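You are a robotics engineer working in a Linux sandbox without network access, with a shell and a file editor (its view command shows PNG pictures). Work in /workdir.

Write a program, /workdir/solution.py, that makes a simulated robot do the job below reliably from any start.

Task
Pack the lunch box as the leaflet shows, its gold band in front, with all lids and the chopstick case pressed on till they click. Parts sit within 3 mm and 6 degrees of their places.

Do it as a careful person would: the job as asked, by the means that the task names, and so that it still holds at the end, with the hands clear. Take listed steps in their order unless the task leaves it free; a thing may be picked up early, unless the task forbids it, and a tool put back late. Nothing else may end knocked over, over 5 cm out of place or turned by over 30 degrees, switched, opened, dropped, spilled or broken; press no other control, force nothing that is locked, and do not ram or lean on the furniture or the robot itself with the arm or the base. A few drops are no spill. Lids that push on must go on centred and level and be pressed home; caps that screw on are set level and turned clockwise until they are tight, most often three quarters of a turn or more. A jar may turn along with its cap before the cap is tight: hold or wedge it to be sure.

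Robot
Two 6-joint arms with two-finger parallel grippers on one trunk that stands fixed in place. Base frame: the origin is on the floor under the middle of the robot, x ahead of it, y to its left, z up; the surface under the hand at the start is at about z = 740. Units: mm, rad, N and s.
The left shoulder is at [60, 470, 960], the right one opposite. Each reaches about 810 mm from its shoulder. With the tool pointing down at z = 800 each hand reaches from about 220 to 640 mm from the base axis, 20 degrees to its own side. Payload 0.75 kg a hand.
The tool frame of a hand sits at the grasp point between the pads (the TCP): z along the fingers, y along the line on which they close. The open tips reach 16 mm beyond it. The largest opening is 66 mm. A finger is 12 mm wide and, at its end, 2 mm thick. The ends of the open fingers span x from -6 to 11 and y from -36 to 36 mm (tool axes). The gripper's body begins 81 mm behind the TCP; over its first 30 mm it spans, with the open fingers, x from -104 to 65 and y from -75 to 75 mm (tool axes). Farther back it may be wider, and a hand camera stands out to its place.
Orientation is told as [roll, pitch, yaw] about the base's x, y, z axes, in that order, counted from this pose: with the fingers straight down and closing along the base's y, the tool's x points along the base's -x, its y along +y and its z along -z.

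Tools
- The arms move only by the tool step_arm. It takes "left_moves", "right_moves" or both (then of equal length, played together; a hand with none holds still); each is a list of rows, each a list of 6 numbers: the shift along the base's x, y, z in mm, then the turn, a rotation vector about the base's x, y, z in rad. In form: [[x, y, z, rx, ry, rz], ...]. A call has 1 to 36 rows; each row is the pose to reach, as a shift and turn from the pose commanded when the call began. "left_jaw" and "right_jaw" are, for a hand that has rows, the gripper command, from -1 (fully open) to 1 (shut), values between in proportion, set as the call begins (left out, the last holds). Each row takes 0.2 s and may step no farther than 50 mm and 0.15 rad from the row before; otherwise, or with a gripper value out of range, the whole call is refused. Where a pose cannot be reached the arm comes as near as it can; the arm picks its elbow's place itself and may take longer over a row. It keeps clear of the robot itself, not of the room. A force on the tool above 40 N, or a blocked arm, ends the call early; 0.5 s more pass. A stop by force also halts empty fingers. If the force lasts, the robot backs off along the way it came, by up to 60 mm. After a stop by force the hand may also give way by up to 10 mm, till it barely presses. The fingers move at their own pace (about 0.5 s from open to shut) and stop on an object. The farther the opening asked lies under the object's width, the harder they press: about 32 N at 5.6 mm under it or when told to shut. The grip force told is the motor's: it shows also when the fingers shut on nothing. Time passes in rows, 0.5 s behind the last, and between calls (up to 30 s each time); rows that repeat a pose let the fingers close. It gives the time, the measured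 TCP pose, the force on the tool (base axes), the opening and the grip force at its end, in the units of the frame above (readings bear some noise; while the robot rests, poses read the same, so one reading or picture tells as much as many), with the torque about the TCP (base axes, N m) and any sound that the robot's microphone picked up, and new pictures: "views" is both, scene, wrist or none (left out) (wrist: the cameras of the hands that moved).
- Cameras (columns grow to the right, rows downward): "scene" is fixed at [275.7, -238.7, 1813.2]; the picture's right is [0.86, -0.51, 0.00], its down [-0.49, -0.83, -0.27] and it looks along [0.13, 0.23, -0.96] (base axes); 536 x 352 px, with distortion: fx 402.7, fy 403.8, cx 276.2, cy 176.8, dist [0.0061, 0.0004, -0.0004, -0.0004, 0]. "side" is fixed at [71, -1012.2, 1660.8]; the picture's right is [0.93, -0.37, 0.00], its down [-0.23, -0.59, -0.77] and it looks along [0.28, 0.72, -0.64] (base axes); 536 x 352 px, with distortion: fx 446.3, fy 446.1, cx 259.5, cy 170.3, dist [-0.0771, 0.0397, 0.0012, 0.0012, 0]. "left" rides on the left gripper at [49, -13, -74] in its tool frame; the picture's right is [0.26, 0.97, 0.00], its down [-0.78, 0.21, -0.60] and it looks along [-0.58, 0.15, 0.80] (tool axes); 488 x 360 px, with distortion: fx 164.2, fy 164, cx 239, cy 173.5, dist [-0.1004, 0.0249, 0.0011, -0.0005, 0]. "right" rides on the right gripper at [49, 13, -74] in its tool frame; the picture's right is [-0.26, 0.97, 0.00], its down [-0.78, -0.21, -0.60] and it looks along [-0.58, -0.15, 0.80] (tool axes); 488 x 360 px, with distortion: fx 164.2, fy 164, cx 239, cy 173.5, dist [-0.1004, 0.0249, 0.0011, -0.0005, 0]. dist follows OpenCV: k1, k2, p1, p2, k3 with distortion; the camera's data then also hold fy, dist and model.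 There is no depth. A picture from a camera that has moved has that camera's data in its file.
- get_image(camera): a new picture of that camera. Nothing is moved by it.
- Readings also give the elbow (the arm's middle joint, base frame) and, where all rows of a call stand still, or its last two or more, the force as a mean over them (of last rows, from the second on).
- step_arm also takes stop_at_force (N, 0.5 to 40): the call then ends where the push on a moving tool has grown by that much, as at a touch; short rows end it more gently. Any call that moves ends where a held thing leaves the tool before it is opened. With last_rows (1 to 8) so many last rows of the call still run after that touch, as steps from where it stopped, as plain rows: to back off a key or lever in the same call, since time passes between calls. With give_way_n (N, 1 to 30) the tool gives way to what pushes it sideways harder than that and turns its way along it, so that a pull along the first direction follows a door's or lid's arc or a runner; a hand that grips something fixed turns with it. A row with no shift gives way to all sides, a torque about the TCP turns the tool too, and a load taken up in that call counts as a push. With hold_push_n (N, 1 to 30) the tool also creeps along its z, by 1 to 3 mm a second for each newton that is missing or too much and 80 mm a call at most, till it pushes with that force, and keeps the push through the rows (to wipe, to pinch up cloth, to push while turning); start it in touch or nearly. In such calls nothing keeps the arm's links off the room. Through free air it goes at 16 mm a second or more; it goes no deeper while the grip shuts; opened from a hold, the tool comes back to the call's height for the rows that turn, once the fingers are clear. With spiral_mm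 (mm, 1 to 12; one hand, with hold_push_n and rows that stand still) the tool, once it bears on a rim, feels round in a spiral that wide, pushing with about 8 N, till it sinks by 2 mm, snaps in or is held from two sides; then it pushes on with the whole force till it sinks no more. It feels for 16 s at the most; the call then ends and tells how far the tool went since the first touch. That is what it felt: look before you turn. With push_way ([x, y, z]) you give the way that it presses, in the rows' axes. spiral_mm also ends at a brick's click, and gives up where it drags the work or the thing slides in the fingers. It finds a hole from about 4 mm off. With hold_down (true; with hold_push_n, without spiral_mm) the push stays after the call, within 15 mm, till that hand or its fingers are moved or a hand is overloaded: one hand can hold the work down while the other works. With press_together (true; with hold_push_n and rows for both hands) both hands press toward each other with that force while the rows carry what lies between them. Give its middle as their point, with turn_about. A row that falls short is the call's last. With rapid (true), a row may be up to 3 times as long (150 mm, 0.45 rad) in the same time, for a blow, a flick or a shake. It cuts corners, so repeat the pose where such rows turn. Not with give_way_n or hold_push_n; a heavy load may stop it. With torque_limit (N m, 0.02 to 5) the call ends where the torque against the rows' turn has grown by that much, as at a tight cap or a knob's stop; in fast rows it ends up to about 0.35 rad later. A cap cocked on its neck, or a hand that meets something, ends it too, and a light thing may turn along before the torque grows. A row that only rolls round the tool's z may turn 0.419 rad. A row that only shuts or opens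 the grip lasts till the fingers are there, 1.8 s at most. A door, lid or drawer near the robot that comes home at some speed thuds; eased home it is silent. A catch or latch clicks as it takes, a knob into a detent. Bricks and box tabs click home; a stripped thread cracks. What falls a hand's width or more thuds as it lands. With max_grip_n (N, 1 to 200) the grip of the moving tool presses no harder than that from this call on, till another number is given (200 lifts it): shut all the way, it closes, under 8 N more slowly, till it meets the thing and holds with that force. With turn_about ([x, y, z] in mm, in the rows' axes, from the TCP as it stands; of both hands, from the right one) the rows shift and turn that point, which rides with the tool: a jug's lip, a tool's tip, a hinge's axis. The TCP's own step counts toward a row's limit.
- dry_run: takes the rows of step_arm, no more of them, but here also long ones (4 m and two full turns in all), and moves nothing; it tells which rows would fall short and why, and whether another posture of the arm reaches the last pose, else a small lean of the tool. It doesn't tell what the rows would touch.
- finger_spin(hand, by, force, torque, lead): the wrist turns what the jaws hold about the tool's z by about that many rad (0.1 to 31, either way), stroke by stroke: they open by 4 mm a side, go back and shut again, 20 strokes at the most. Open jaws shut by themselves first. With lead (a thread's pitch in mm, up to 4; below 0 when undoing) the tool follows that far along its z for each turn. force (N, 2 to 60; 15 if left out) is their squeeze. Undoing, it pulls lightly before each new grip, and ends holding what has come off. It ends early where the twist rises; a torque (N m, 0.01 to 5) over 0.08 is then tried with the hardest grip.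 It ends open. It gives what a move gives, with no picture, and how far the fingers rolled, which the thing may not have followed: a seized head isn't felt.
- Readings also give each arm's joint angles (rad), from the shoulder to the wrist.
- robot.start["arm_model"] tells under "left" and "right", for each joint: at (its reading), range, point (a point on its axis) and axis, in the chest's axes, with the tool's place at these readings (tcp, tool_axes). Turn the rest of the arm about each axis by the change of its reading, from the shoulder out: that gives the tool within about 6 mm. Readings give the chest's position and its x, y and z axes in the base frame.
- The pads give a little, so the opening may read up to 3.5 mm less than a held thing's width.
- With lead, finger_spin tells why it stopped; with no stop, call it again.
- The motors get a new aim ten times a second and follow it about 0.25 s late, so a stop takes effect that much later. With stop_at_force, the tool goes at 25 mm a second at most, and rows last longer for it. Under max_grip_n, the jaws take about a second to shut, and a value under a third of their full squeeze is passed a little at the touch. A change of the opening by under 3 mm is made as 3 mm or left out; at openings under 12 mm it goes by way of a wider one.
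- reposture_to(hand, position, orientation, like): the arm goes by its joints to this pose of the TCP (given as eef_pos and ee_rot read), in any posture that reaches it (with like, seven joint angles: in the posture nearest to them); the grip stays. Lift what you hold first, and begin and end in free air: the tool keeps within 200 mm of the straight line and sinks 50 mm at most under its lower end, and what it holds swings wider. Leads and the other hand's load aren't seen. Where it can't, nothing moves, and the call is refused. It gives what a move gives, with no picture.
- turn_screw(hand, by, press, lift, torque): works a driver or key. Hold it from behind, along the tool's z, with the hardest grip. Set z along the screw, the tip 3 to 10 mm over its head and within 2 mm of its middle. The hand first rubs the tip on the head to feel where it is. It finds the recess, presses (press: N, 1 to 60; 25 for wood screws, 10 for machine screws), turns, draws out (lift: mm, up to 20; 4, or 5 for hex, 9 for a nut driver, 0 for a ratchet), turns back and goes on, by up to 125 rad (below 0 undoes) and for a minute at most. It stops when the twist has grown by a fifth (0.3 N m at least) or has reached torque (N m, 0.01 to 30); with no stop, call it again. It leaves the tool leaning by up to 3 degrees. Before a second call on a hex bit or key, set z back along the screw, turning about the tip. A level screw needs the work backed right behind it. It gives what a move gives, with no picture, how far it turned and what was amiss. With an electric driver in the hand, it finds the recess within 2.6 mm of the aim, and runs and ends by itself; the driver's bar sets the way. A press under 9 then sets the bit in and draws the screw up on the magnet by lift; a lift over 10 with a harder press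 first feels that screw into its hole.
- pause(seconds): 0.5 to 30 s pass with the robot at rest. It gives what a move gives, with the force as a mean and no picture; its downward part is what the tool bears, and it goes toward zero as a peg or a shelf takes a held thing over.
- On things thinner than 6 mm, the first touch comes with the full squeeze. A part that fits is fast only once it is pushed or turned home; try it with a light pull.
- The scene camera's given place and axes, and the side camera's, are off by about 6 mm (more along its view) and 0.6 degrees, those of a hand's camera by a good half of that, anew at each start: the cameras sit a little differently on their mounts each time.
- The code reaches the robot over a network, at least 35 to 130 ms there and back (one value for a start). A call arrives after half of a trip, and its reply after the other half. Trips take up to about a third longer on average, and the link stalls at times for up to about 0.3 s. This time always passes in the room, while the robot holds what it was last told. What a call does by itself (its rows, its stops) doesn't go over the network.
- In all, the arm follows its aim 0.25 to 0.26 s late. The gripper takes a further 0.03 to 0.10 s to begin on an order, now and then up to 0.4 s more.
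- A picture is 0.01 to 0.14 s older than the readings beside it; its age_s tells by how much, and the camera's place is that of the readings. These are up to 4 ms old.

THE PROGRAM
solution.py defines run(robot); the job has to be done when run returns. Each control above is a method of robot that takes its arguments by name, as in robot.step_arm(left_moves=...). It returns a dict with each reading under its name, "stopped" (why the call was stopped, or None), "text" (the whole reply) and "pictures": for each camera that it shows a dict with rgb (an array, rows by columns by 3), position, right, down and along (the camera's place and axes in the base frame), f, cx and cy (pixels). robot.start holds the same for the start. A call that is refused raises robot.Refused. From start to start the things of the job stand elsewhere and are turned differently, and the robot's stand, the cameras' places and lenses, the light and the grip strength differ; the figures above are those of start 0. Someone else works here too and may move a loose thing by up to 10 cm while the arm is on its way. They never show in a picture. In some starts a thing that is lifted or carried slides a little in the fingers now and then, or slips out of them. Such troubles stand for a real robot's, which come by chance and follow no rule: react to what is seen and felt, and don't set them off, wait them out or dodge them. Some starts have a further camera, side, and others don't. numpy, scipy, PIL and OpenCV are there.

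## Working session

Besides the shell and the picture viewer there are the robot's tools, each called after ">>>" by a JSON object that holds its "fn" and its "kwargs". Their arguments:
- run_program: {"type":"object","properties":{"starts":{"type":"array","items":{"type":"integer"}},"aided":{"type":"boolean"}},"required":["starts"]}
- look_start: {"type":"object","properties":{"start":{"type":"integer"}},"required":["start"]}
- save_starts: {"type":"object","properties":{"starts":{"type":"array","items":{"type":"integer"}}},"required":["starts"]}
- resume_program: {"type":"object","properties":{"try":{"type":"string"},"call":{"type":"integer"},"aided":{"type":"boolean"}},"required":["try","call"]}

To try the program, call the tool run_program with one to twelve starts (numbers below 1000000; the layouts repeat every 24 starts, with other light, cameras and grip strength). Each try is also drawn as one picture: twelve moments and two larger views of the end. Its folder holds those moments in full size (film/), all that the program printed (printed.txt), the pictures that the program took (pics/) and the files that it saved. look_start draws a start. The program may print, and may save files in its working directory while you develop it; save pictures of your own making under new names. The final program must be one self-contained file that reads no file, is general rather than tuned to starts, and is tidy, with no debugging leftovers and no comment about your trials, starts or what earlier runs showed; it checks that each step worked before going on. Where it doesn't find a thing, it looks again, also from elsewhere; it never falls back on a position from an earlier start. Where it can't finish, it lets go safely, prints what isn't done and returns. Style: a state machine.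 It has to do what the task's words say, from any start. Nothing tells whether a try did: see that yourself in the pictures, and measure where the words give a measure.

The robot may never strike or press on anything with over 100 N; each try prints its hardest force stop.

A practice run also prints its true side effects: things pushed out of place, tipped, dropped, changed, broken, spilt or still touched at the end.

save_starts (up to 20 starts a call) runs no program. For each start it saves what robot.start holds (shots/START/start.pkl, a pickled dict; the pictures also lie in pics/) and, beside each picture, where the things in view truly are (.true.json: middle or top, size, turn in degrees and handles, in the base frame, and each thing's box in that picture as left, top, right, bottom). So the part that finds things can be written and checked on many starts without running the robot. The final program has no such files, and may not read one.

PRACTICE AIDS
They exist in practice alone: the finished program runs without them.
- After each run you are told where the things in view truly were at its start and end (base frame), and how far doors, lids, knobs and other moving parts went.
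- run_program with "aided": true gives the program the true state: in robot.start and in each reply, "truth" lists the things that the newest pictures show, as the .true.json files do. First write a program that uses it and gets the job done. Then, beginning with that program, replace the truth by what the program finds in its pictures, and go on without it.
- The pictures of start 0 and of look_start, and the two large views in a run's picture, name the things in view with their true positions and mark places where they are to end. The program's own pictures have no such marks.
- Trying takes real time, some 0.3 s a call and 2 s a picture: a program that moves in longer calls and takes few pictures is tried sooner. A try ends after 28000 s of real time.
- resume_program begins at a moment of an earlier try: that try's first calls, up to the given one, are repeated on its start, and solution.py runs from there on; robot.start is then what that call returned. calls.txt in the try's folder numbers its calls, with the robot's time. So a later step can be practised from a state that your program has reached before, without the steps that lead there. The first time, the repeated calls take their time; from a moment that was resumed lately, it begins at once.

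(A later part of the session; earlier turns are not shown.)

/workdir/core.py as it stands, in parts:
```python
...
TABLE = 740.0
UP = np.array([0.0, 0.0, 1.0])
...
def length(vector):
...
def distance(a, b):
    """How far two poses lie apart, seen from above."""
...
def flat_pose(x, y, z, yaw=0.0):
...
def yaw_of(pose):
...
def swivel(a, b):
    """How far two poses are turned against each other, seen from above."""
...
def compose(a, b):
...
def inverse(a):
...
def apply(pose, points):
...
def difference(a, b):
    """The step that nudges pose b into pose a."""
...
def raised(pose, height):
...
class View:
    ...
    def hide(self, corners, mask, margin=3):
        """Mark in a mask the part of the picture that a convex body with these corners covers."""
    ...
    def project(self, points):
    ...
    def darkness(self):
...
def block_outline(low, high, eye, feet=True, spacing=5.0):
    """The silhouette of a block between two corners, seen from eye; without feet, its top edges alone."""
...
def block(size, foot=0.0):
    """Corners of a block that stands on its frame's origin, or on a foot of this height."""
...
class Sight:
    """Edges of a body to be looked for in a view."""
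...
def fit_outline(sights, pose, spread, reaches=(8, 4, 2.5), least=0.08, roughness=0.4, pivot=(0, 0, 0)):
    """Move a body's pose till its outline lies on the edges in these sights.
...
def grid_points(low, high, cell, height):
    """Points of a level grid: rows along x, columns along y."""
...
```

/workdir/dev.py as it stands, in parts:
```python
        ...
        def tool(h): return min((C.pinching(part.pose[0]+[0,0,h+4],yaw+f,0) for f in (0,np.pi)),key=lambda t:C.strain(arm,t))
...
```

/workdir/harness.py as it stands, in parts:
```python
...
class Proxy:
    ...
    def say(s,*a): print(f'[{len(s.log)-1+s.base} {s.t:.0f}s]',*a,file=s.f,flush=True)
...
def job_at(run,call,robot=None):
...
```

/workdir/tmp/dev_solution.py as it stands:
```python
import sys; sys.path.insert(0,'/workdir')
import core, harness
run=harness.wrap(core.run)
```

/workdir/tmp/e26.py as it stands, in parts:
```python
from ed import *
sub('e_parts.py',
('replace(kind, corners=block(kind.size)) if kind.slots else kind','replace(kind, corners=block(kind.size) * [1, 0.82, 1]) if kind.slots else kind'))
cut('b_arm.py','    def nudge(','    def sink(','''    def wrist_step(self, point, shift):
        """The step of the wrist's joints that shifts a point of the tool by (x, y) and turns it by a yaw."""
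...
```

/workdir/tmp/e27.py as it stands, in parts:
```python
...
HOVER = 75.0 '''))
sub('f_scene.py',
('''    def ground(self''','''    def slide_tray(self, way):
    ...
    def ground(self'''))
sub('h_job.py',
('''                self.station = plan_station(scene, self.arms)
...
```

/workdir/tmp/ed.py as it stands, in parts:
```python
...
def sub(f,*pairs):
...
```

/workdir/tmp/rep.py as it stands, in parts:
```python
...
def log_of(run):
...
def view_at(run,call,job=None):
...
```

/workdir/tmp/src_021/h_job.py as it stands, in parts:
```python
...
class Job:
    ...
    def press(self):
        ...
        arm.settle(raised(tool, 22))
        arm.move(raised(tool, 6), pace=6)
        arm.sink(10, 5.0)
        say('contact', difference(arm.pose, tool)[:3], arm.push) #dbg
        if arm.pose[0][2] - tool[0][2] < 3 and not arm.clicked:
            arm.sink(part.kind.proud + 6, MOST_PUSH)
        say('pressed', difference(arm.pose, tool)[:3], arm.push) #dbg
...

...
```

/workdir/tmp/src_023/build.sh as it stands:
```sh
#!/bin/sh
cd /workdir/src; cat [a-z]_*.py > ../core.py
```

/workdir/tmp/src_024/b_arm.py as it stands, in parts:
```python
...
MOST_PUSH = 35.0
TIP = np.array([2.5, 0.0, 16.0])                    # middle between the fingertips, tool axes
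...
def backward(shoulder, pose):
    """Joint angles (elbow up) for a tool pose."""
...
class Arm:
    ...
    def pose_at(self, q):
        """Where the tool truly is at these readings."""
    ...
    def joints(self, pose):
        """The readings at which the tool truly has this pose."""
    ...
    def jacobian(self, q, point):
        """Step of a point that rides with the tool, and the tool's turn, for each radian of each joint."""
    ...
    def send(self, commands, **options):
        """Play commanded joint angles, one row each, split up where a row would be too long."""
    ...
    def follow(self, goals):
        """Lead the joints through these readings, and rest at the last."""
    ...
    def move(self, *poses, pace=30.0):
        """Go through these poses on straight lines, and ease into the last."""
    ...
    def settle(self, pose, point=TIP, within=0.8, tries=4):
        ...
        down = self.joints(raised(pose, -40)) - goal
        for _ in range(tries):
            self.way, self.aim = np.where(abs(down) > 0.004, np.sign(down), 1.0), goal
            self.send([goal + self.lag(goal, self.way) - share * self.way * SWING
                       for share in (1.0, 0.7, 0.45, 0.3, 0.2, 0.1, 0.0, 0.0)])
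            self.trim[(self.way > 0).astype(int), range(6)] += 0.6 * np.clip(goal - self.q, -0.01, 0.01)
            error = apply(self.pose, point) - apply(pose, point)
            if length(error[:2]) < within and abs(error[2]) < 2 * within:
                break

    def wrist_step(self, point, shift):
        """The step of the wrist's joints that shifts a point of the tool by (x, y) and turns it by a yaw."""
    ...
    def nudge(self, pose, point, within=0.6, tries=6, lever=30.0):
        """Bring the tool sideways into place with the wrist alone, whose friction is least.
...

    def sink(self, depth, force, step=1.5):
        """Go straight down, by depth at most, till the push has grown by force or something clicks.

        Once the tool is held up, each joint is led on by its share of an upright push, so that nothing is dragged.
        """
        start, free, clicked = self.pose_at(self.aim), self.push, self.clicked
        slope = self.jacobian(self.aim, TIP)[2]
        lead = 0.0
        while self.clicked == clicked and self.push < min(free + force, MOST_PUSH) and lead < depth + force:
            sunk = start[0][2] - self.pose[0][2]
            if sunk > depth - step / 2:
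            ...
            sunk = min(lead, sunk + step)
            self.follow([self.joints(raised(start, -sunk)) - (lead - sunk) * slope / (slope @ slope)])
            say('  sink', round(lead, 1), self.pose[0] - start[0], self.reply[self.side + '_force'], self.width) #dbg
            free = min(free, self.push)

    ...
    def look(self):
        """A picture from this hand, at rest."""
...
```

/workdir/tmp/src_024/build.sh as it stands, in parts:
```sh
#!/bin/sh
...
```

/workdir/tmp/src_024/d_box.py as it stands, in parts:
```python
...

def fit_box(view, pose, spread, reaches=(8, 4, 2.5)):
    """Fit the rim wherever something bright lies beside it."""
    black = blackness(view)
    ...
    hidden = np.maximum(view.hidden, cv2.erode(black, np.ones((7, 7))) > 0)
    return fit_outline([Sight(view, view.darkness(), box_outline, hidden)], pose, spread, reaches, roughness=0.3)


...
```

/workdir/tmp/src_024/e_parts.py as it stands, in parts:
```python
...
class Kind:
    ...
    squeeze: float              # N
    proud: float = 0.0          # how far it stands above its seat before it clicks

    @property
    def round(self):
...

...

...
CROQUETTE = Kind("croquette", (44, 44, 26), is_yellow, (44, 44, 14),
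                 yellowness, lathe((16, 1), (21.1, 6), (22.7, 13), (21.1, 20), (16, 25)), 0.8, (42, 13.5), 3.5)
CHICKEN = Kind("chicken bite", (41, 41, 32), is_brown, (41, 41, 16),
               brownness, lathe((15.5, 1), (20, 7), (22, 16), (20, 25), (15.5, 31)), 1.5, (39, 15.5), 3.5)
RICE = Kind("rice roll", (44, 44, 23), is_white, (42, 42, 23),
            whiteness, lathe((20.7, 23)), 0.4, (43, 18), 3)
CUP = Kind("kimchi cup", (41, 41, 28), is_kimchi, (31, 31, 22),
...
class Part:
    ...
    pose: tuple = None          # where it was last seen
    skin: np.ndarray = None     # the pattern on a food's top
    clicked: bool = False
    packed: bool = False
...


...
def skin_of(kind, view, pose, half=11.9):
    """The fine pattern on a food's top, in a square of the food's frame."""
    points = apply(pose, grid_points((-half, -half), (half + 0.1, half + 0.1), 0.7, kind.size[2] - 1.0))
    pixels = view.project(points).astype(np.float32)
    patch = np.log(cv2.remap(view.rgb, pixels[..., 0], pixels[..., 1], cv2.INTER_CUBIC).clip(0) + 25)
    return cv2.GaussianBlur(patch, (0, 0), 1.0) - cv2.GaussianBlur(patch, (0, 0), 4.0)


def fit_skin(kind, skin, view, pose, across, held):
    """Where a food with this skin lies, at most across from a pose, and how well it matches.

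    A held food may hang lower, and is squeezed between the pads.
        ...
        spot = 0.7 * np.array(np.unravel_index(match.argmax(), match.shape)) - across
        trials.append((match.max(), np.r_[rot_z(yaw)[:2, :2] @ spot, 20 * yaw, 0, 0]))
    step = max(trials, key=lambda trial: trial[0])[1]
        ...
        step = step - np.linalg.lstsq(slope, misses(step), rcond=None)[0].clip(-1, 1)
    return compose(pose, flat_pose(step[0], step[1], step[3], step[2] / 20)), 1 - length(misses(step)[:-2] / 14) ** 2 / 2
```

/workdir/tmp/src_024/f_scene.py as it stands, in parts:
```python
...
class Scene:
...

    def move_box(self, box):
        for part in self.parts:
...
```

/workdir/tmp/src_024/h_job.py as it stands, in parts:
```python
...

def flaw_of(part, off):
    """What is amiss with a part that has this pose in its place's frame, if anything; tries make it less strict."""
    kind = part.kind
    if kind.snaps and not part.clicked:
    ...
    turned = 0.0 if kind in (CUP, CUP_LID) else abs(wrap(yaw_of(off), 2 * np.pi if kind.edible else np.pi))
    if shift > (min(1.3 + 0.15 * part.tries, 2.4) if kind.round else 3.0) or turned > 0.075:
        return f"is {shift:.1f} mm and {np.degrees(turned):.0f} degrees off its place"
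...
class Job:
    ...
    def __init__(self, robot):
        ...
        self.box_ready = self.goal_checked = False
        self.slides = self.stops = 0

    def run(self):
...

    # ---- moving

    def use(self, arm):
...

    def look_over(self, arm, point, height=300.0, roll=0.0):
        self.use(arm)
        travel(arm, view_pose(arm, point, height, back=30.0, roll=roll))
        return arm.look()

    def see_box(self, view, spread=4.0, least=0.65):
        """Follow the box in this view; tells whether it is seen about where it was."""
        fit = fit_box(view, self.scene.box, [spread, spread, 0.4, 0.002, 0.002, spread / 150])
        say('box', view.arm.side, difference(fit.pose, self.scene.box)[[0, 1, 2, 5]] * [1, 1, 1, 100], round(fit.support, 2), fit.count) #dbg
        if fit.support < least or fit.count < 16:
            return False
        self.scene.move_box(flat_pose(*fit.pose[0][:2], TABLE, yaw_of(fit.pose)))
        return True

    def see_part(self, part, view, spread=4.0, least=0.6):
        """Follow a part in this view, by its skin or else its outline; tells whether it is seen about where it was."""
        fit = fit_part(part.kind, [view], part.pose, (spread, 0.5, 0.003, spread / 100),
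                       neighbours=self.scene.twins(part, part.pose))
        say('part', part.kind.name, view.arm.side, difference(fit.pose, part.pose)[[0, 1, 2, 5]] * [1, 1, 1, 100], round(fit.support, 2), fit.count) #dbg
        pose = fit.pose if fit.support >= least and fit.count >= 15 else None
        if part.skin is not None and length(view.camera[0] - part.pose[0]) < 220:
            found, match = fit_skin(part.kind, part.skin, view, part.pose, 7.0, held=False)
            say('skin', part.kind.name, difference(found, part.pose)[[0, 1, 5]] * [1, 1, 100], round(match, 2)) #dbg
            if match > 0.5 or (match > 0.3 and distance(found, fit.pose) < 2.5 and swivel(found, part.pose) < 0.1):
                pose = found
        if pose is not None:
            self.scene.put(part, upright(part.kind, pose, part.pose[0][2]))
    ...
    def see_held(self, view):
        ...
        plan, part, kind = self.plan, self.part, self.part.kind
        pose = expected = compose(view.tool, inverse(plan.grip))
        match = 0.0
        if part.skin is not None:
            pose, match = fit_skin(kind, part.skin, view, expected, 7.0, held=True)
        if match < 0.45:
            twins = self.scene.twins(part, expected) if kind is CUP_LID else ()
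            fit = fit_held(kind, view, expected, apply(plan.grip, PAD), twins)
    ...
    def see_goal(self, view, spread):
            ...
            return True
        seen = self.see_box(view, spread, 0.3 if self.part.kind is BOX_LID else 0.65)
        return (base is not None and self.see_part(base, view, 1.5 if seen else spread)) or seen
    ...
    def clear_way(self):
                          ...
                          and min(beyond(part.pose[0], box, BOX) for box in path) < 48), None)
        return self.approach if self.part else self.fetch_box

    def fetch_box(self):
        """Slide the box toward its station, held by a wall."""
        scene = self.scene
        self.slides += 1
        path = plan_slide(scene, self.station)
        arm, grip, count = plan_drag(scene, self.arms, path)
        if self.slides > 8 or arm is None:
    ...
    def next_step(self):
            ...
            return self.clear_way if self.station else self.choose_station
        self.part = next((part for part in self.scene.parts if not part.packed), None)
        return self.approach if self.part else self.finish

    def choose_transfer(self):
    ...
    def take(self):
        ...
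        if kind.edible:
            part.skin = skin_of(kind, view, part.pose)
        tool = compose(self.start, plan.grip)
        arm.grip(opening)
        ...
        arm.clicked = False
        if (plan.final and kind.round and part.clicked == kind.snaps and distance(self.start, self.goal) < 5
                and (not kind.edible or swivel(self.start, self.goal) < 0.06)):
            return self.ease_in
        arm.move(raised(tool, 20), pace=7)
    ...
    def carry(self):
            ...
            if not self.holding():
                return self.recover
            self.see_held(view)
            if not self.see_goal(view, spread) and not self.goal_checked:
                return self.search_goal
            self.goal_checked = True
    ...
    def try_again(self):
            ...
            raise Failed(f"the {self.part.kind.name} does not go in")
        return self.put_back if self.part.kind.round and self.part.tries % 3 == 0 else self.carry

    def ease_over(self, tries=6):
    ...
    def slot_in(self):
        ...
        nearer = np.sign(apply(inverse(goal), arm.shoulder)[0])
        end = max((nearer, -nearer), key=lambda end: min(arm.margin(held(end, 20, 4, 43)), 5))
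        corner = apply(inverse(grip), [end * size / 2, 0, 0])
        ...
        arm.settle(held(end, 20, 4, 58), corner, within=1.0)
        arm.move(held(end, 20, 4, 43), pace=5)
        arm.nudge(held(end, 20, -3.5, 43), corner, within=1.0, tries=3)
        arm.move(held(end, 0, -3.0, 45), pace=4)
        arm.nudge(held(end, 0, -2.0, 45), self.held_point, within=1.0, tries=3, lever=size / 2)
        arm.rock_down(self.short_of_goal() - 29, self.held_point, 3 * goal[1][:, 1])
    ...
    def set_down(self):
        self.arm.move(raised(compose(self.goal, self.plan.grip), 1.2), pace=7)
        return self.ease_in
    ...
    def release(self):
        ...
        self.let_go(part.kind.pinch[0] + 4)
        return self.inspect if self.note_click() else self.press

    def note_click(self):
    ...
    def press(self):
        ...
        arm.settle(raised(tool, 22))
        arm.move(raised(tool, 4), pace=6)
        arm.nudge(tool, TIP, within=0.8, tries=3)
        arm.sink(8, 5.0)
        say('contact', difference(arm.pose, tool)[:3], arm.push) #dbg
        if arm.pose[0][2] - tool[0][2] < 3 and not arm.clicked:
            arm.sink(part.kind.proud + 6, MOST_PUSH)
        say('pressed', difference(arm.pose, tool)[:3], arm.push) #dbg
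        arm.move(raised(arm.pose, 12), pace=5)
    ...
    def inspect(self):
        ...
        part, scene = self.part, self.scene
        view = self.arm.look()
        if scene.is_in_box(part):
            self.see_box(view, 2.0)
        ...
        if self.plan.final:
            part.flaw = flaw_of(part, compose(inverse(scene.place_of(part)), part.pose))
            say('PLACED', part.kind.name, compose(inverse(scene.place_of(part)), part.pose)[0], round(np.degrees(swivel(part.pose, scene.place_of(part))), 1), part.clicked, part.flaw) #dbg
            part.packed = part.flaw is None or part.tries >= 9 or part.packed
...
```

```bash
cd /workdir && cat harness.py; sed -n 95,134p src/d_box.py; cat tmp/sk2.py | head -50
```

```text
import pickle, traceback, numpy as np, builtins
np.set_printoptions(suppress=True,precision=1,linewidth=170)
class Proxy:
    def __init__(s,robot):
        s._r=robot; s.start=robot.start; s.Refused=robot.Refused; s.log=[('start',None,robot.start)]; s.f=open('dbg.txt','w'); s.extra={}; s.t=0; s.base=0
    def __getattr__(s,n):
        f=getattr(s._r,n)
        def g(**k):
            r=f(**k); s.log.append((n,k,r)); s.t=r.get('time_s',s.t)
            if r.get('stopped'): s.say('STOPPED',r['stopped'])
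            for key in r:
                if key not in s.start and not key.endswith('mean force') and 'allow a turn' not in key and key not in('stopped','text','pictures','taken','truth') and 'stopped in' not in key: s.say('KEY',key,r[key])
            for l in r.get('text','').split('\n'):
                if 'click' in l or 'thud' in l or 'slip' in l: s.say('TEXT',l)
            return r
        return g
    def say(s,*a): print(f'[{len(s.log)-1+s.base} {s.t:.0f}s]',*a,file=s.f,flush=True)
class Pk(pickle.Pickler):
    def persistent_id(s,o):
        import core
        if isinstance(o,Proxy): return ('robot',)
        if isinstance(o,core.Kind): return ('kind',o.name)
        if isinstance(o,dict) and 'text' in o and 'pictures' in o: return ('reply',{k:v for k,v in o.items() if k not in('pictures','truth')})
def dumps(o):
    import io; f=io.BytesIO(); Pk(f).dump(o); return f.getvalue()
def loads(b,robot=None):
    import io,core
    class U(pickle.Unpickler):
        def persistent_load(s,p):
            if p[0]=='robot': return robot
            if p[0]=='reply': return p[1]
            return next(k for k in vars(core).values() if isinstance(k,core.Kind) and k.name==p[1])
    return U(io.BytesIO(b)).load()
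def job_at(run,call,robot=None):
    S=pickle.load(open(f'/workdir/runs/{run}/extra.pkl','rb'))['states']; name,b=[(n,b) for c,n,b in S if c<=call][-1]
    job=loads(b,robot); job.resume=getattr(job,name); return job
def resumed(run,call,fn=None):
    def go(robot):
        import core
        job=job_at(run,call,robot); robot.base=call
        for a in job.arms: a.read(robot.start)
        try: (fn or core.Job.run)(job)
        except core.Failed as e: print('Not done',e)
    return wrap(go)
def wrap(fn):
    def run(robot):
        p=Proxy(robot); builtins.say=p.say; builtins.extra=p.extra
        builtins.remember=lambda job,state: p.extra.setdefault('states',[]).append((len(p.log)-1+p.base,state.__name__,(job.__dict__.pop('resume',0),dumps(job))[1]))
        try: fn(p)
        except Exception: traceback.print_exc(file=p.f); print(traceback.format_exc()[-900:])
        p.extra['base']=p.base; p.extra.pop('scene',None); pickle.dump(p.log,open('log.pkl','wb')); pickle.dump(p.extra,open('extra.pkl','wb')); p.f.close()
    return run
def truths(robot,name,reply=None):
    return [t for t in (reply or robot.start)['truth'] if t['name']==name]

def rest_pose(arm):
    return np.array([270.0, 400.0 * arm.sign, 1010.0]), hand_turn(np.pi)


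def travel(arm, pose, height=900.0, pace=40.0):
    """Go to a pose with the tool at least at this height on the way, round what is out of reach."""
    here = arm.pose
    start, end = (raised(p, max(height - p[0][2], 0.0)) for p in (here, pose))
    stops = [start, end]
    if min(arm.margin(arm.pose_at(q)) for q in arm.line(start, end, pace)) < 0:
        hub = np.array([330.0, 250.0 * arm.sign, max(height, 900.0)])
        stops[1:1] = [(hub, start[1]), (hub, end[1])]
    arm.move(*stops, pose, pace=pace)


def find_box(arms):
    """Where the box roughly is, by the cameras of hands that are not yet calibrated."""
    for y, x in itertools.product((0.0, -150.0, 150.0), (520.0, 400.0)):
        for arm in arms:
            travel(arm, view_pose(arm, np.array([x, y, TABLE]), 420.0, back=220.0))
            box = search_box(arm.look())
            travel(arm, rest_pose(arm))
            if box is not None:
                return box
    raise Failed("the lunch box is not found")


def aligned(pose, like):
    """The box's pose, turned end for end if that makes it agree with another."""
    return compose(pose, flat_pose(0, 0, 0, np.pi)) if pose[1][:, 0] @ like[1][:, 0] < 0 else pose


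def tint_of(views):
    """The camera's colour cast, from the bright and pale things that it shows."""
    rgb = np.concatenate([view.rgb[view.hidden == 0][::7] for view in views])
    grey = rgb.mean(1)
    chosen = (grey > 110) & (rgb.max(1) < 245) & (np.ptp(rgb, axis=1) < 0.3 * grey) & (rgb[:, 1] < rgb[:, ::2].mean(1) * 1.07)
    return np.median(rgb[chosen] / grey[chosen, None], 0)

from rep import *
from core import *
import core
D=pickle.load(open('sk.pkl','rb'))
KIND={k.name:k for k in (CROQUETTE,CHICKEN,RICE)}
class A: pass
for d in D: d['view'].arm=A(); d['view'].arm.tint=d['tint']
def make(top,R,s1,s2):
    def skin_of(kind, view, pose, half=11.9):
        g=grid_points((-half, -half), (half + 0.1, half + 0.1), 0.7, top)
        g[...,2]-=np.minimum((g[...,0]**2+g[...,1]**2),400)/(2*R)
        pixels = view.project(apply(pose,g)).astype(np.float32)
        patch = np.log(cv2.remap(view.rgb, pixels[..., 0], pixels[..., 1], cv2.INTER_CUBIC).clip(0) + 25)
        return cv2.GaussianBlur(patch, (0, 0), s1) - cv2.GaussianBlur(patch, (0, 0), s2)
    return skin_of
def test(name,par,show=False):
    core.skin_of=make(*par); kind=KIND[name]; first={}; out={'same':[],'other':[],'held':[],'oheld':[]}
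    for d in D:
        if d['kind']!=name: continue
        key=d['run'],d['idx']; v=d['view']
        if key not in first:
            pose=upright(kind,fit_part(kind,[v],d['pose'],(1.5,.5,.003,.01)).pose,d['pose'][0][2])
            first[key]=core.skin_of(kind,v,pose),wrap(yaw_of(pose)-np.radians(d['t']['yaw'])),apply(inverse(pose),v.camera[0]); continue
        skin,dy,eye=first[key]; held=d['state']=='carry'
        f,m=fit_skin(kind,skin,v,d['pose'],7.0,held)
        e=np.degrees(wrap(yaw_of(f)-np.radians(d['t']['yaw'])-dy)); other=apply(inverse(f),v.camera[0])[0]*eye[0]<0
        o=fit_part(kind,[v],f,(1.5,.5,.003,.01)).pose
        off=apply(inverse(f),o[0])[:2]
        out[('oheld' if other else 'held') if held else 'other' if other else 'same'].append((m,e,*off))
        if show: print(d['run'],d['k'],d['state'],d['side'],other,round(m,2),round(e,1),off)
    print(name,par,' | '.join(f"{k} {len(a)} m {np.mean(a[:,0]):.2f}/{a[:,0].min():.2f} e {np.median(abs(a[:,1])):.1f}/{abs(a[:,1]).max():.0f} off {np.median(a[:,2]):.1f},{np.median(a[:,3]):.1f}" for k,a in ((k,np.array(a)) for k,a in out.items()) if len(a)))
if __name__=='__main__':
  for par in [(31,1e9,1,4),(31,40,1,4),(31,25,1,4),(29,40,1,4),(29,25,1,4),(27,25,1,4),(33,25,1,4),(31,18,1,4)]: test('chicken bite',par)
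```

```bash
cd /workdir/tmp && cat > e30.py <<'E'
from ed import *
# --- skins
sub('e_parts.py',
('''    proud: float = 0.0          # how far it stands above its seat before it clicks
''','''    proud: float = 0.0          # how far it stands above its seat before it clicks
    crown: tuple = None         # a food's top as a flat cone: x, y and height of its peak, and its slope
'''),
('(16, 25)), 0.8, (42, 13.5), 3.5)','(16, 25)), 0.8, (42, 13.5), 3.5,\n                 crown=(0, 0, 27.5, 0.1))'),
('(15.5, 31)), 1.5, (39, 15.5), 3.5)','(15.5, 31)), 1.5, (39, 15.5), 3.5,\n               crown=(4, -1.5, 34.4, 0.3))'),
('0.4, (43, 18), 3)','0.4, (43, 18), 3, crown=(0, 0, 23, 0))'),
('''    skin: np.ndarray = None     # the pattern on a food's top
''','''    skins: tuple = ()           # the pattern on a food's top, as first and as last seen
'''),
('''    points = apply(pose, grid_points((-half, -half), (half + 0.1, half + 0.1), 0.7, kind.size[2] - 1.0))
    pixels = view.project(points).astype(np.float32)
''','''    x, y, height, slope = kind.crown
    points = grid_points((-half, -half), (half + 0.1, half + 0.1), 0.7, height)
    points[..., 2] -= slope * np.hypot(points[..., 0] - x, points[..., 1] - y)
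    pixels = view.project(apply(pose, points)).astype(np.float32)
'''),
('cv2.GaussianBlur(patch, (0, 0), 4.0)','cv2.GaussianBlur(patch, (0, 0), 3.5)'),
('''def fit_skin(kind, skin, view, pose, across, held):
    """Where a food with this skin lies, at most across from a pose, and how well it matches.
''','''def fit_skin(kind, skin, view, pose, held, across=7.0):
    """Where a food with this skin lies, at most across from a pose; None if the skin is not seen there.
'''),
('trials.append((match.max(), ','trials.append((match.max() + 0.1 * (abs(yaw) < 0.3), '),
('''    return compose(pose, flat_pose(step[0], step[1], step[3], step[2] / 20)), 1 - length(misses(step)[:-2] / 14) ** 2 / 2''',
'''    match = 1 - length(misses(step)[:-2] / 14) ** 2 / 2
    say('  skin', kind.name, step * [1, 1, 2.86, 1, 1], round(match, 2)) #dbg
    if match < (0.45 if abs(step[2]) < 6 else 0.58):
        return None
    return compose(pose, flat_pose(step[0], step[1], step[3], step[2] / 20))


def fit_skins(part, view, pose, held=False):
    """Where a food lies by the first of its skins that the view shows, if it is near enough to show any."""
    fits = (fit_skin(part.kind, skin, view, pose, held) for skin in part.skins if length(view.camera[0] - pose[0]) < 220)
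    return next((fit for fit in fits if fit is not None), None)'''))
# --- box with dividers
sub('d_box.py',
('''def fit_box(view, pose, spread, reaches=(8, 4, 2.5)):
    """Fit the rim wherever something bright lies beside it."""''','''def fit_box(view, pose, spread, reaches=(8, 4, 2.5), sights=()):
    """Fit the rim wherever something bright lies beside it, along with these other edges in the box's frame."""'''),
('''fit_outline([Sight(view, view.darkness(), box_outline, hidden)], pose''','''fit_outline([Sight(view, view.darkness(), box_outline, hidden), *sights], pose'''))
sub('f_scene.py',
('''    def move_box(self, box):''','''    def dividers_outline(self, eye):
        """The top edges of the dividers that are in, short of their ends and their crossing, in the box's frame."""
        outlines = [np.zeros((0, 3, 3))]
        for part in self.of(LONG_DIVIDER, SHORT_DIVIDER):
            if part.packed:
                pose, half = compose(inverse(self.box), part.pose), part.kind.size[0] / 2 - 9
                edges = block_outline((-half, -2, 0), (half, 2, 46), apply(inverse(pose), eye), feet=False)
                edges = edges[(abs(edges[:, 0, 0]) > 10) & (edges[:, 1, 0] != 0)] @ pose[1].T
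                outlines.append(edges + np.outer([1, 0, 0], pose[0]))
        return np.vstack(outlines)

    def move_box(self, box):'''))
sub('h_job.py',
('''def flaw_of(part, off):
    """What is amiss with a part that has this pose in its place's frame, if anything; tries make it less strict."""
''','''def flaw_of(part, off, slack):
    """What is amiss with a part that has this pose in its place's frame, if anything.

    slack is how far a small part may be off: less than is allowed, since measuring has its errors too.
    """
'''),
('''    if shift > (min(1.3 + 0.15 * part.tries, 2.4) if kind.round else 3.0) or turned > 0.075:''','''    if shift > (slack if kind.round else 3.0) or turned > 0.05 + slack / 80:'''),
('''        self.slides = self.stops = 0
''','''        self.slides = self.stops = self.reviews = 0
'''),
('''    def look_over(self, arm, point, height=300.0, roll=0.0):
        self.use(arm)
        travel(arm, view_pose(arm, point, height, back=30.0, roll=roll))
        return arm.look()
''','''    def look_over(self, arm, point, height=300.0, roll=0.0, back=30.0):
        self.use(arm)
        travel(arm, view_pose(arm, point, height, back, roll=roll))
        return arm.look()

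    def look_close(self, arm, part):
        """A view from straight above a part, as near as the hand can safely come."""
        self.use(arm)
        travel(arm, self.above(view_pose(arm, part.pose[0], 160.0), room=14.0))
        return arm.look()
'''),
('''        """Follow the box in this view; tells whether it is seen about where it was."""
        fit = fit_box(view, self.scene.box, [spread, spread, 0.4, 0.002, 0.002, spread / 150])
        say('box', view.arm.side, difference(fit.pose, self.scene.box)[[0, 1, 2, 5]] * [1, 1, 1, 100], round(fit.support, 2), fit.count) #dbg
        if fit.support < least or fit.count < 16:
            return False
        self.scene.move_box(flat_pose(*fit.pose[0][:2], TABLE, yaw_of(fit.pose)))
        return True
''','''        """Follow the box in this view; tells whether it is seen about where it was.

        Whatever height and tilt the box seems to have is the camera's error, and is taken out of the view.
        """
        scene = self.scene
        height, tilt = (1.2, 0.006) if scene.parts[1].packed else (0.4, 0.002)
        fit = fit_box(view, scene.box, [spread, spread, height, tilt, tilt, spread / 150],
                      sights=[Sight(view, redness(view), scene.dividers_outline)])
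        weakest = np.linalg.eigvalsh(fit.information[:2, :2])[0]
        say('box', view.arm.side, difference(fit.pose, scene.box) * [1, 1, 1, 100, 100, 100], round(fit.support, 2), fit.count, round(weakest, 1)) #dbg
        if fit.support < least or fit.count < 16 or weakest < 2:
            return False
        scene.move_box(flat_pose(*apply(fit.pose, 22 * UP)[:2], TABLE, yaw_of(fit.pose)))
        view.camera = compose(compose(scene.box, inverse(fit.pose)), view.camera)
        return True
'''),
('''        pose = fit.pose if fit.support >= least and fit.count >= 15 else None
        if part.skin is not None and length(view.camera[0] - part.pose[0]) < 220:
            found, match = fit_skin(part.kind, part.skin, view, part.pose, 7.0, held=False)
            say('skin', part.kind.name, difference(found, part.pose)[[0, 1, 5]] * [1, 1, 100], round(match, 2)) #dbg
            if match > 0.5 or (match > 0.3 and distance(found, fit.pose) < 2.5 and swivel(found, part.pose) < 0.1):
                pose = found
''','''        pose = fit_skins(part, view, part.pose) or (fit.pose if fit.support >= least and fit.count >= 15 else None)
'''),
('''        pose = expected = compose(view.tool, inverse(plan.grip))
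        match = 0.0
        if part.skin is not None:
            pose, match = fit_skin(kind, part.skin, view, expected, 7.0, held=True)
        if match < 0.45:
''','''        expected = compose(view.tool, inverse(plan.grip))
        pose = fit_skins(part, view, expected, held=True)
        match = 'skin' #dbg
        if pose is None:
'''),
('''        self.part = next((part for part in self.scene.parts if not part.packed), None)
        return self.approach if self.part else self.finish
''','''        last, self.part = self.part, next((part for part in self.scene.parts if not part.packed), None)
        if self.part is self.scene.lid and last is not self.part and self.reviews < 3:
            return self.review
        return self.approach if self.part else self.finish

    def review(self):
        """Look into the box once more before it is shut; what no longer sits in its place is packed anew."""
        scene, arm = self.scene, self.arm
        self.reviews += 1
        view = self.look_over(arm, scene.box[0], 250.0, back=0.0)
        if not self.see_box(view):
            self.find_box()
            return self.review if self.reviews < 3 else self.next_step
        for part in scene.of(LONG_DIVIDER, SHORT_DIVIDER, CROQUETTE, CHICKEN, RICE, CUP_LID):
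            if part.flaw is None and not (self.see_part(part, view, 2.0) and self.flaw(part, 2.4) is None):
                close = self.look_close(arm, part) if part.kind.round else self.look_over(arm, scene.box[0], 280.0, 0.6)
                self.see_box(close, 2.0)
                if not self.see_part(part, close, least=0.5):
                    self.find_part(part)
                part.packed = self.flaw(part, 2.6) is None
            say('REVIEW', part.kind.name, compose(inverse(scene.place_of(part)), part.pose)[0], part.packed) #dbg
        return self.next_step
'''),
('''    # ---- moving
''','''    def flaw(self, part, slack):
        return flaw_of(part, compose(inverse(self.scene.place_of(part)), part.pose), slack)

    # ---- moving
'''),
('''                return self.approach
        self.use(arm)
        travel(arm, self.above(compose(self.start''','''                return self.approach
        if part.kind.edible and not part.skins:
            view = self.look_close(arm, part)
            if not self.see_start(view, 2.0):
                return self.search_part
            part.skins = skin_of(part.kind, view, part.pose),
        self.use(arm)
        travel(arm, self.above(compose(self.start'''),
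('''            part.skin = skin_of(kind, view, part.pose)
''','''            part.skins = part.skins[0], skin_of(kind, view, part.pose)
'''),
('''        if (plan.final and kind.round and part.clicked == kind.snaps and distance(self.start, self.goal) < 5
                and (not kind.edible or swivel(self.start, self.goal) < 0.06)):
''','''        if plan.final and (kind is CUP or part.clicked) and distance(self.start, self.goal) < 5:
'''),
('''held(end, 20, 4, 43)), 5))''','''held(end, 20, 4, 45)), 5))'''),
('''        arm.move(held(end, 20, 4, 43), pace=5)
        arm.nudge(held(end, 20, -3.5, 43), corner, within=1.0, tries=3)
        arm.move(held(end, 0, -3.0, 45), pace=4)
        arm.nudge(held(end, 0, -2.0, 45), self''','''        arm.move(held(end, 20, 4, 45), pace=5)
        arm.nudge(held(end, 20, -3.5, 45), corner, within=1.0, tries=3)
        arm.move(held(end, 0, -3.0, 47), pace=4)
        arm.nudge(held(end, 0, -2.0, 47), self'''),
('''            return self.recover
        arm.sink(self.short_of_goal() + 3, 8.0, step=4.0)
''','''            return self.recover
        if self.short_of_goal() < 36:
            arm.sink(self.short_of_goal() + 3, 8.0, step=4.0)
'''),
('''self.plan.grip), 1.2), pace=7)''','''self.plan.grip), 3.5 if self.plan.final else 1.2), pace=7)'''),
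('''        return self.inspect if self.note_click() else self.press
''','''        return self.inspect if self.note_click() and part.packed else self.press
'''),
('''        arm.move(raised(tool, 4), pace=6)
        arm.nudge(tool, TIP, within=0.8, tries=3)
        arm.sink(8, 5.0)
''','''        arm.move(raised(tool, 6), pace=6)
        arm.nudge(tool, TIP, within=0.8)
        arm.clicked = False
        arm.sink(10, 5.0, steady=TIP)
'''),
('''            arm.sink(part.kind.proud + 6, MOST_PUSH)
''','''            arm.sink(part.kind.proud + 6, 18.0 if part.clicked else MOST_PUSH, steady=TIP)
'''),
('''        view = self.arm.look()
        if scene.is_in_box(part):''','''        view = self.look_over(self.arm, scene.box[0], 250.0, back=0.0) if part.kind.slots else self.arm.look()
        if scene.is_in_box(part):'''),
('''flaw_of(part, compose(inverse(scene.place_of(part)), part.pose))
            say''','''self.flaw(part, min(1.6 + 0.1 * part.tries, 2.4))
            say'''))
sub('b_arm.py',
('''        for _ in range(tries):
            error = np.r_[apply(pose, point) - apply(self.pose, point), difference(pose, self.pose)[3:]][[0, 1, 5]]
            say('  nudge', error * [1, 1, 100], self.push) #dbg
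            if max(length(error[:2]), lever * abs(error[2])) < within:
                break
            step = self.wrist_step(point, 0.7 * error)
            step /= max(1.0, abs(step[:5]).max() / 0.015)
            self.aim = self.aim + step
            self.send([backward(self.shoulder, self.command) + step] * 2)
''','''        for attempt in range(tries + 1):
            error = np.r_[apply(pose, point) - apply(self.pose, point), difference(pose, self.pose)[3:]][[0, 1, 5]]
            say('  nudge', error * [1, 1, 100], round(apply(self.pose, point)[2] - apply(pose, point)[2], 1), self.push) #dbg
            step = self.wrist_step(point, error)
            self.aim = np.r_[self.aim[:3], (self.q + step)[3:]]
            if max(length(error[:2]), lever * abs(error[2])) < within or attempt == tries:
                break
            self.send([backward(self.shoulder, self.command) + step * min(0.7, 0.015 / abs(step[:5]).max())] * 2)
'''),
('''    def sink(self, depth, force, step=1.5):''','''    def sink(self, depth, force, step=1.5, steady=None):'''),
('''so that nothing is dragged.
        """
        start, free, clicked = self.pose_at(self.aim), self.push, self.clicked
        slope = self.jacobian(self.aim, TIP)[2]
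        lead = 0.0
''','''so that nothing is dragged.
        With steady, the wrist steers against any drift of that point of the tool.
        """
        first, start, free, clicked = self.pose, self.pose_at(self.aim), self.push, self.clicked
        slope = self.jacobian(self.aim, TIP)[2]
        lead, steer = 0.0, np.zeros(6)
'''),
('''            self.follow([self.joints(raised(start, -sunk)) - (lead - sunk) * slope / (slope @ slope)])
''','''            if steady is not None:
                steer += 0.5 * self.wrist_step(steady, (apply(first, steady) - apply(self.pose, steady)) * [1, 1, 0])
            self.follow([self.joints(raised(start, -sunk)) - (lead - sunk) * slope / (slope @ slope) + steer.clip(-0.02, 0.02)])
'''))
E
python e30.py && cd .. && sh src/build.sh && cd tmp && cat > t1.py <<'E'
from rep import *
from core import *
import re
builtins.say=lambda *a: None
for run in sys.argv[1:]:
    L,X=log_of(run); out=[]
    for l in open(f'/workdir/runs/{run}/dbg.txt'):
        m=re.match(r'\[(\d+) \d+s\] box',l)
        if not m: continue
        c=int(m[1]); job=harness.job_at(run,c-1); v=view_at(run,c,job); st=job.resume.__name__
        if st in('carry',):
            k=job.part.kind; v.hide(apply(compose(v.tool,inverse(job.plan.grip)),block(CLIP if k is BOX_LID else k.size)),v.hidden)
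        got=[]; builtins.say=lambda *a: got.append(a)
        ok=job.see_box(v,4.0,.3 if job.part is job.scene.lid else .65); a=got[0]
        if st!='fetch_box' and (not ok or a[-1]<8 or a[3]<.75): print(run,c,st,job.part and job.part.kind.name,ok,*a[1:],'| was',l.split(']')[-1].strip())
E
python t1.py 024_start18 024_start5 024_start6
```

```text
024_start18 228 carry long divider False left [-0.1  0.  -0.   0.  -0.  -0.2] 0.96 27 0.0 | was 0.96 27
024_start18 232 carry long divider False left [-0.1  0.  -0.   0.  -0.  -0.4] 0.9 18 0.0 | was 0.9 18
024_start18 255 carry long divider False left [-0.3  0.1 -0.  -0.   0.   0.3] 0.96 26 0.0 | was 0.96 26
024_start18 259 carry long divider False left [ 0.1  1.  -0.   0.   0.   0.3] 0.95 18 0.1 | was 0.95 18
024_start18 291 inspect long divider True left [ 0.8  1.2 -0.1  0.   0.  -0.4] 0.93 53 2.2 | was 0.93 53
024_start18 365 carry croquette True left [-1.7  0.9  0.7  0.3 -0.  -0.3] 0.97 60 6.0 | was 0.93 40
024_start18 476 carry croquette True left [ 0.4  1.3  0.4  0.2 -0.2 -0.7] 0.97 60 6.0 | was 0.95 40
024_start18 518 carry croquette False right [-1.   0.2  0.8 -0.4 -0.  -0.8] 1.0 30 0.0 | was 0.94 16
024_start18 536 approach croquette True right [ 0.1 -0.   0.8 -0.4 -0.  -0.3] 0.91 32 4.7 | was 0.87 20
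024_start18 539 take croquette True right [-0.6 -0.3  0.5 -0.3  0.  -0.4] 0.84 27 6.5 | was 0.77 17
024_start18 579 carry chicken bite True left [ 0.4  1.7  0.4  0.1 -0.3 -1.1] 0.93 55 4.6 | was 0.95 37
024_start18 610 carry chicken bite False right [ 0.1  0.3  1.9 -0.3  0.  -1.3] 0.74 32 1.2 | was 0.79 26
024_start18 650 carry chicken bite True left [-0.8  1.1  0.5  0.3  0.2 -0.1] 0.93 56 5.0 | was 0.93 37
024_start18 684 carry chicken bite True right [-0.2  0.8  0.5 -0.6  0.3 -1.1] 0.84 47 3.1 | was 0.79 34
024_start18 793 carry rice roll True left [ 0.2  2.4  0.3  0.1 -0.2 -0.8] 0.95 60 4.0 | was 0.96 43
024_start18 967 inspect cup lid True right [-0.5  0.3 -0.8 -0.7 -1.  -0.4] 0.74 109 119.9 | was 0.86 83
024_start18 1027 carry box lid True right [-1.   1.2 -0.  -0.  -0.   0.1] 0.43 31 14.9 | was 0.57 26
024_start18 1031 carry box lid False right [-0.3  1.2 -0.4  0.1  0.1  0.3] 0.29 23 0.8 | was 0.47 24
024_start5 373 carry croquette True left [-0.1  0.1 -0.1 -0.1  0.3 -0.3] 0.92 61 4.9 | was 0.96 49
024_start5 433 carry croquette True left [ 0.1 -0.3  0.7 -0.3  0.1 -0.6] 0.91 59 5.7 | was 0.93 42
024_start5 511 carry chicken bite True right [-0.8 -0.4 -0.5  0.1  0.3 -0.1] 0.86 42 4.9 | was 0.83 34
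024_start5 550 carry chicken bite True left [ 2.8 -1.7 -0.7 -0.4  0.1  0.4] 0.94 59 7.1 | was 0.93 42
024_start5 685 carry rice roll True left [ 1.1 -0.7 -0.7 -0.4  0.   0.4] 0.93 63 7.7 | was 0.89 42
024_start5 933 carry box lid False right [-2.4  0.5  5.1 -0.7 -1.2 -0.3] 0.42 31 0.0 | was 0.56 28
024_start5 937 carry box lid True right [-4.6 -7.5  5.7 -0.1 -0.5  0. ] 0.53 40 8.2 | was 0.61 33
024_start6 267 carry long divider False left [-0.8 -0.   0.2  0.  -0.  -0. ] 0.91 31 0.0 | was 0.91 31
024_start6 271 carry long divider False left [-0.9 -0.6  0.2  0.  -0.  -0.1] 0.91 21 0.3 | was 0.91 21
024_start6 304 inspect long divider True left [-0.1  2.9 -0.   0.1  0.  -0.1] 0.83 57 4.5 | was 0.86 60
024_start6 456 carry croquette True left [-0.8  2.5  1.7 -0.2 -0.  -0.1] 0.95 63 6.5 | was 0.96 45
024_start6 493 carry chicken bite True left [ 1.   3.1  0.3 -0.8  0.3 -0.3] 0.95 71 7.6 | was 0.93 51
024_start6 526 carry chicken bite True right [ 0.6  1.  -0.8  0.1  0.2 -0.2] 0.85 35 3.3 | was 0.81 26
024_start6 567 carry chicken bite True left [ 0.8  1.4  0.5 -1.1  0.4  0.4] 0.91 70 7.1 | was 0.91 51
024_start6 748 carry rice roll True left [ 0.5  1.8  0.  -0.6  0.1  0. ] 0.93 68 7.5 | was 0.9 47
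024_start6 815 carry kimchi cup True right [ 1.1  1.1 -0.4  0.   0.4 -0.4] 0.95 61 7.4 | was 0.95 41
024_start6 1009 carry box lid True right [-0.7  0.1  1.6 -0.2 -0.4  0.1] 0.51 38 13.3 | was 0.54 27
024_start6 1013 carry box lid True right [0.  0.9 0.2 0.  0.  0.2] 0.33 27 8.8 | was 0.52 27
```

```bash
cd /workdir/tmp && cat > e31.py <<'E'
from ed import *
sub('h_job.py',
('def see_box(self, view, spread=4.0, least=0.65):','def see_box(self, view, spread=4.0, through_lid=False):'),
('''        height, tilt = (1.2, 0.006) if scene.parts[1].packed else (0.4, 0.002)
        fit = fit_box(view, scene.box, [spread, spread, height, tilt, tilt, spread / 150],
                      sights=[Sight(view, redness(view), scene.dividers_outline)])
        weakest = np.linalg.eigvalsh(fit.information[:2, :2])[0]
''','''        height, tilt, sights = 0.4, 0.002, []
        if scene.parts[1].packed and not through_lid:
            height, tilt, sights = 1.2, 0.006, [Sight(view, redness(view), scene.dividers_outline)]
        fit = fit_box(view, scene.box, [spread, spread, height, tilt, tilt, spread / 150], sights=sights)
'''),
('fit.count, round(weakest, 1)) #dbg','fit.count, round(np.linalg.eigvalsh(fit.information[:2, :2])[0], 1)) #dbg'),
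('fit.support < least or fit.count < 16 or weakest < 2:','fit.support < (0.3 if through_lid else 0.65) or fit.count < 16:'),
('self.see_box(view, spread, 0.3 if self.part.kind is BOX_LID else 0.65)','self.see_box(view, spread, through_lid=self.part.kind is BOX_LID)'),
('''        return self.put_back if self.part.kind.round and self.part.tries % 3 == 0 else self.carry
''','''        if self.part.tries % 3:
            return self.carry
        return self.put_back if self.part.kind.round else self.search_goal
'''))
E
python e31.py && cd .. && sh src/build.sh && cp tmp/dev_solution.py solution.py && python -c "import core"
```

```text
(no output)
```

>>> {"fn": "run_program", "kwargs": {"starts": [1,2], "aided": true}}

```text
start 1: the program ran to its end; ended at 3493 s after 2400 calls; force stops 0; side effects: none; picture: runs/025_start1/film.png
truly, at the start (base frame, mm): lunch box middle [557.0, -67.0, 767.0], turned -85.0 degrees; long divider middle [630.0, 204.0, 767.0], turned -88.0 degrees; short divider middle [582.0, 202.0, 767.0], turned -88.0 degrees; small croquette middle [405.0, 267.0, 757.0], turned -88.0 degrees; small croquette middle [485.0, 269.0, 757.0], turned -88.0 degrees; chicken bite middle [408.0, 198.0, 760.0], turned -88.0 degrees; chicken bite middle [488.0, 200.0, 760.0], turned -88.0 degrees; rice roll slice middle [410.0, 131.0, 755.0], turned -88.0 degrees; rice roll slice middle [490.0, 133.0, 755.0], turned -88.0 degrees; kimchi cup middle [402.0, 34.0, 754.0], turned 53.0 degrees; kimchi cup middle [392.0, -64.0, 754.0], turned 96.0 degrees; cup lid middle [349.0, -150.0, 745.0], turned -177.0 degrees; cup lid middle [405.0, -224.0, 745.0], turned -94.0 degrees; lunch box lid middle [631.0, -357.0, 757.0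], turned -68.0 degrees; chopstick case middle [430.0, -382.0, 749.0], turned 71.0 degrees; steel food tray middle [448.0, 200.0, 745.0], turned -88.0 degrees
truly, at the end (base frame, mm): lunch box middle [384.0, -39.0, 767.0], turned -92.0 degrees; long divider middle [384.0, -39.0, 767.0], turned -92.0 degrees; short divider middle [384.0, -39.0, 767.0], turned -2.0 degrees; small croquette middle [427.0, -9.0, 757.0], turned -92.0 degrees; small croquette middle [427.0, 40.0, 757.0], turned -91.0 degrees; chicken bite middle [424.0, -121.0, 760.0], turned -93.0 degrees; chicken bite middle [426.0, -69.0, 760.0], turned -92.0 degrees; rice roll slice middle [345.0, -7.0, 755.0], turned -92.0 degrees; rice roll slice middle [344.0, 42.0, 755.0], turned -92.0 degrees; kimchi cup middle [340.0, -69.0, 758.0], turned 96.0 degrees; kimchi cup middle [338.0, -119.0, 758.0], turned 126.0 degrees; cup lid middle [338.0, -119.0, 771.0], turned -133.0 degrees; cup lid middle [340.0, -69.0, 771.0], turned -80.0 degrees; lunch box lid middle [384.0, -39.0, 804.0], turned 88.0 degrees; chopstick case middle [384.0, -31.0, 824.0], turned 88.0 degrees; pizza box left lid wing middle [412.0, -627.0, 741.0], turned to 0.0 degrees (shut 90.0, open 0.0)
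truly, parts that move: pizza box left lid wing turns from 90 (shut) to 0 (open) degrees: 0 at the start, 0 to 0 on the way, 0 at the end; pizza box lid flap turns from 90 (shut) to 0 (open) degrees: 0 at the start, 0 to 0 on the way, 0 at the end
Not done: the chopstick case is not clicked home.

start 2: the program ran to its end; ended at 1762 s after 1112 calls; force stops 0; side effects: none; picture: runs/025_start2/film.png
truly, at the start (base frame, mm): lunch box middle [484.0, -141.0, 767.0], turned -84.0 degrees; long divider middle [604.0, 158.0, 767.0], turned -59.0 degrees; short divider middle [563.0, 133.0, 767.0], turned -59.0 degrees; small croquette middle [343.0, 231.0, 757.0], turned -98.0 degrees; small croquette middle [422.0, 220.0, 757.0], turned -98.0 degrees; chicken bite middle [333.0, 163.0, 760.0], turned -98.0 degrees; chicken bite middle [412.0, 151.0, 760.0], turned -98.0 degrees; rice roll slice middle [323.0, 97.0, 755.0], turned -98.0 degrees; rice roll slice middle [402.0, 85.0, 755.0], turned -98.0 degrees; kimchi cup middle [657.0, -228.0, 754.0], turned 131.0 degrees; kimchi cup middle [262.0, -293.0, 754.0], turned 54.0 degrees; cup lid middle [314.0, -133.0, 745.0], turned -92.0 degrees; cup lid middle [338.0, -242.0, 745.0], turned -86.0 degrees; lunch box lid middle [529.0, -424.0, 757.0], turned -98.0 degrees; chopstick case middle [342.0, -417.0, 749.0], turned -90.0 degrees; steel food tray middle [373.0, 158.0, 745.0], turned -98.0 degrees
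truly, at the end (base frame, mm): lunch box middle [330.0, -72.0, 767.0], turned -96.0 degrees; long divider middle [331.0, -73.0, 767.0], turned -96.0 degrees; short divider middle [330.0, -73.0, 767.0], turned -6.0 degrees; small croquette middle [375.0, -48.0, 757.0], turned -96.0 degrees; small croquette middle [379.0, 4.0, 757.0], turned -96.0 degrees; chicken bite middle [364.0, -157.0, 760.0], turned -98.0 degrees; chicken bite middle [370.0, -107.0, 760.0], turned -95.0 degrees; rice roll slice middle [298.0, 11.0, 755.0], turned -96.0 degrees; rice roll slice middle [293.0, -37.0, 755.0], turned -97.0 degrees; kimchi cup middle [286.0, -97.0, 758.0], turned -154.0 degrees; kimchi cup middle [281.0, -147.0, 758.0], turned 143.0 degrees; cup lid middle [286.0, -97.0, 771.0], turned -17.0 degrees; cup lid middle [281.0, -147.0, 771.0], turned -13.0 degrees; lunch box lid middle [330.0, -72.0, 804.0], turned -96.0 degrees; chopstick case middle [330.0, -72.0, 824.0], turned -97.0 degrees; steel food tray middle [373.0, 158.0, 745.0], turned -98.0 degrees
truly, parts that move: pizza box lid flap turns from 90 (shut) to 0 (open) degrees: 0 at the start, 0 to 0 on the way, 0 at the end
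```

```bash
cd /workdir/tmp; python sm.py 025_start1 025_start2 | cut -c1-400 | head -80; grep -n "STATE" ../runs/025_start1/dbg.txt | awk '{print $4,$5,$6}' | sort | uniq -c | sort -rn | head -30
```

```text
== 025_start1
[160 313s] STATE search_goal kimchi cup
[451 807s] PLACED croquette [ 1.4 -2.3  0. ] 0.6 False is 2.6 mm and 1 degrees off its place
[527 942s] PLACED croquette [ 2.6 -1.   0. ] 0.5 False is 2.8 mm and 0 degrees off its place
[561 993s] PLACED croquette [ 2.3 -1.2  0. ] 0.6 False is 2.6 mm and 1 degrees off its place
[599 1049s] PLACED croquette [ 3.2 -1.   0. ] 0.3 False is 3.3 mm and 0 degrees off its place
[774 1347s] PLACED chicken bite [-2. -0.  0.] 0.9 False is 2.0 mm and 1 degrees off its place
[1035 1753s] PLACED cup lid [-3.   0.4  0. ] 0.3 True is 3.0 mm and 0 degrees off its place
[1437 2319s] PLACED chopstick case [-0.5 -1.7  5. ] 179.9 False is not clicked home
[1566 2472s] PLACED chopstick case [ 1.4 -2.1  5. ] 179.8 False is not clicked home
[1681 2613s] PLACED chopstick case [-4.2 -2.   5. ] 179.9 False is not clicked home
[1806 2764s] PLACED chopstick case [ 0.8 -2.6  5. ] 180.0 False is not clicked home
[1920 2902s] PLACED chopstick case [ 0.5 -2.2  5. ] 179.9 False is not clicked home
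[2034 3044s] PLACED chopstick case [ 1.1 -2.2  5. ] 179.9 False is not clicked home
[2151 3187s] PLACED chopstick case [-1.8 -2.8  5. ] 179.9 False is not clicked home
[2279 3343s] PLACED chopstick case [-0.4 -2.5  5. ] 179.9 False is not clicked home
[2398 3486s] PLACED chopstick case [-1.5 -2.   5. ] 179.7 False is not clicked home
chick 1.1/-1 | chick 2.1/0 | chops 8.0/0 | croqu 1.0/0 | croqu 2.3/1 | cup 0.9z26 | cup 1.2z26 | kimch 0.9z4 | kimch 1.2z4 | long 0.0/0 | lunch 0.0/0 | rice 2.0/0 | rice 2.2/0 | short 0.0/0
== 025_start2
[306 536s] STATE try_again short divider
[422 727s] PLACED croquette [-2.  -0.9  0. ] 0.2 False is 2.1 mm and 0 degrees off its place
[456 774s] PLACED croquette [ 1.4 -1.4  0. ] 0.7 False is 2.0 mm and 1 degrees off its place
[486 818s] PLACED croquette [-1.3 -1.4  0. ] 0.3 False is 1.9 mm and 0 degrees off its place
chick 0.7/-2 | chick 1.2/1 | chops 0.0/-1 | croqu 1.7/0 | croqu 1.9/0 | cup 1.5z26 | cup 2.2z26 | kimch 1.5z4 | kimch 2.2z4 | long 1.4/0 | lunch 0.0/0 | rice 1.8/-1 | rice 2.9/0 | short 1.0/0
      9 take chopstick case
      9 set_on chopstick case
      9 release chopstick case
      9 press chopstick case
      9 next_step chopstick case
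      9 inspect chopstick case
      9 carry chopstick case
      9 approach chopstick case
      7 take croquette 
      7 set_down croquette 
      7 next_step croquette 
      7 inspect croquette 
      7 ease_in croquette 
      7 carry croquette 
      7 approach croquette 
      6 take cup lid
      6 next_step cup lid
      6 inspect cup lid
      6 approach cup lid
      5 take chicken bite
      5 set_down chicken bite
      5 next_step chicken bite
      5 inspect chicken bite
      5 ease_in chicken bite
      5 carry kimchi cup
      5 carry chicken bite
      5 approach chicken bite
      4 take kimchi cup
      4 set_down kimchi cup
      4 next_step kimchi cup
```

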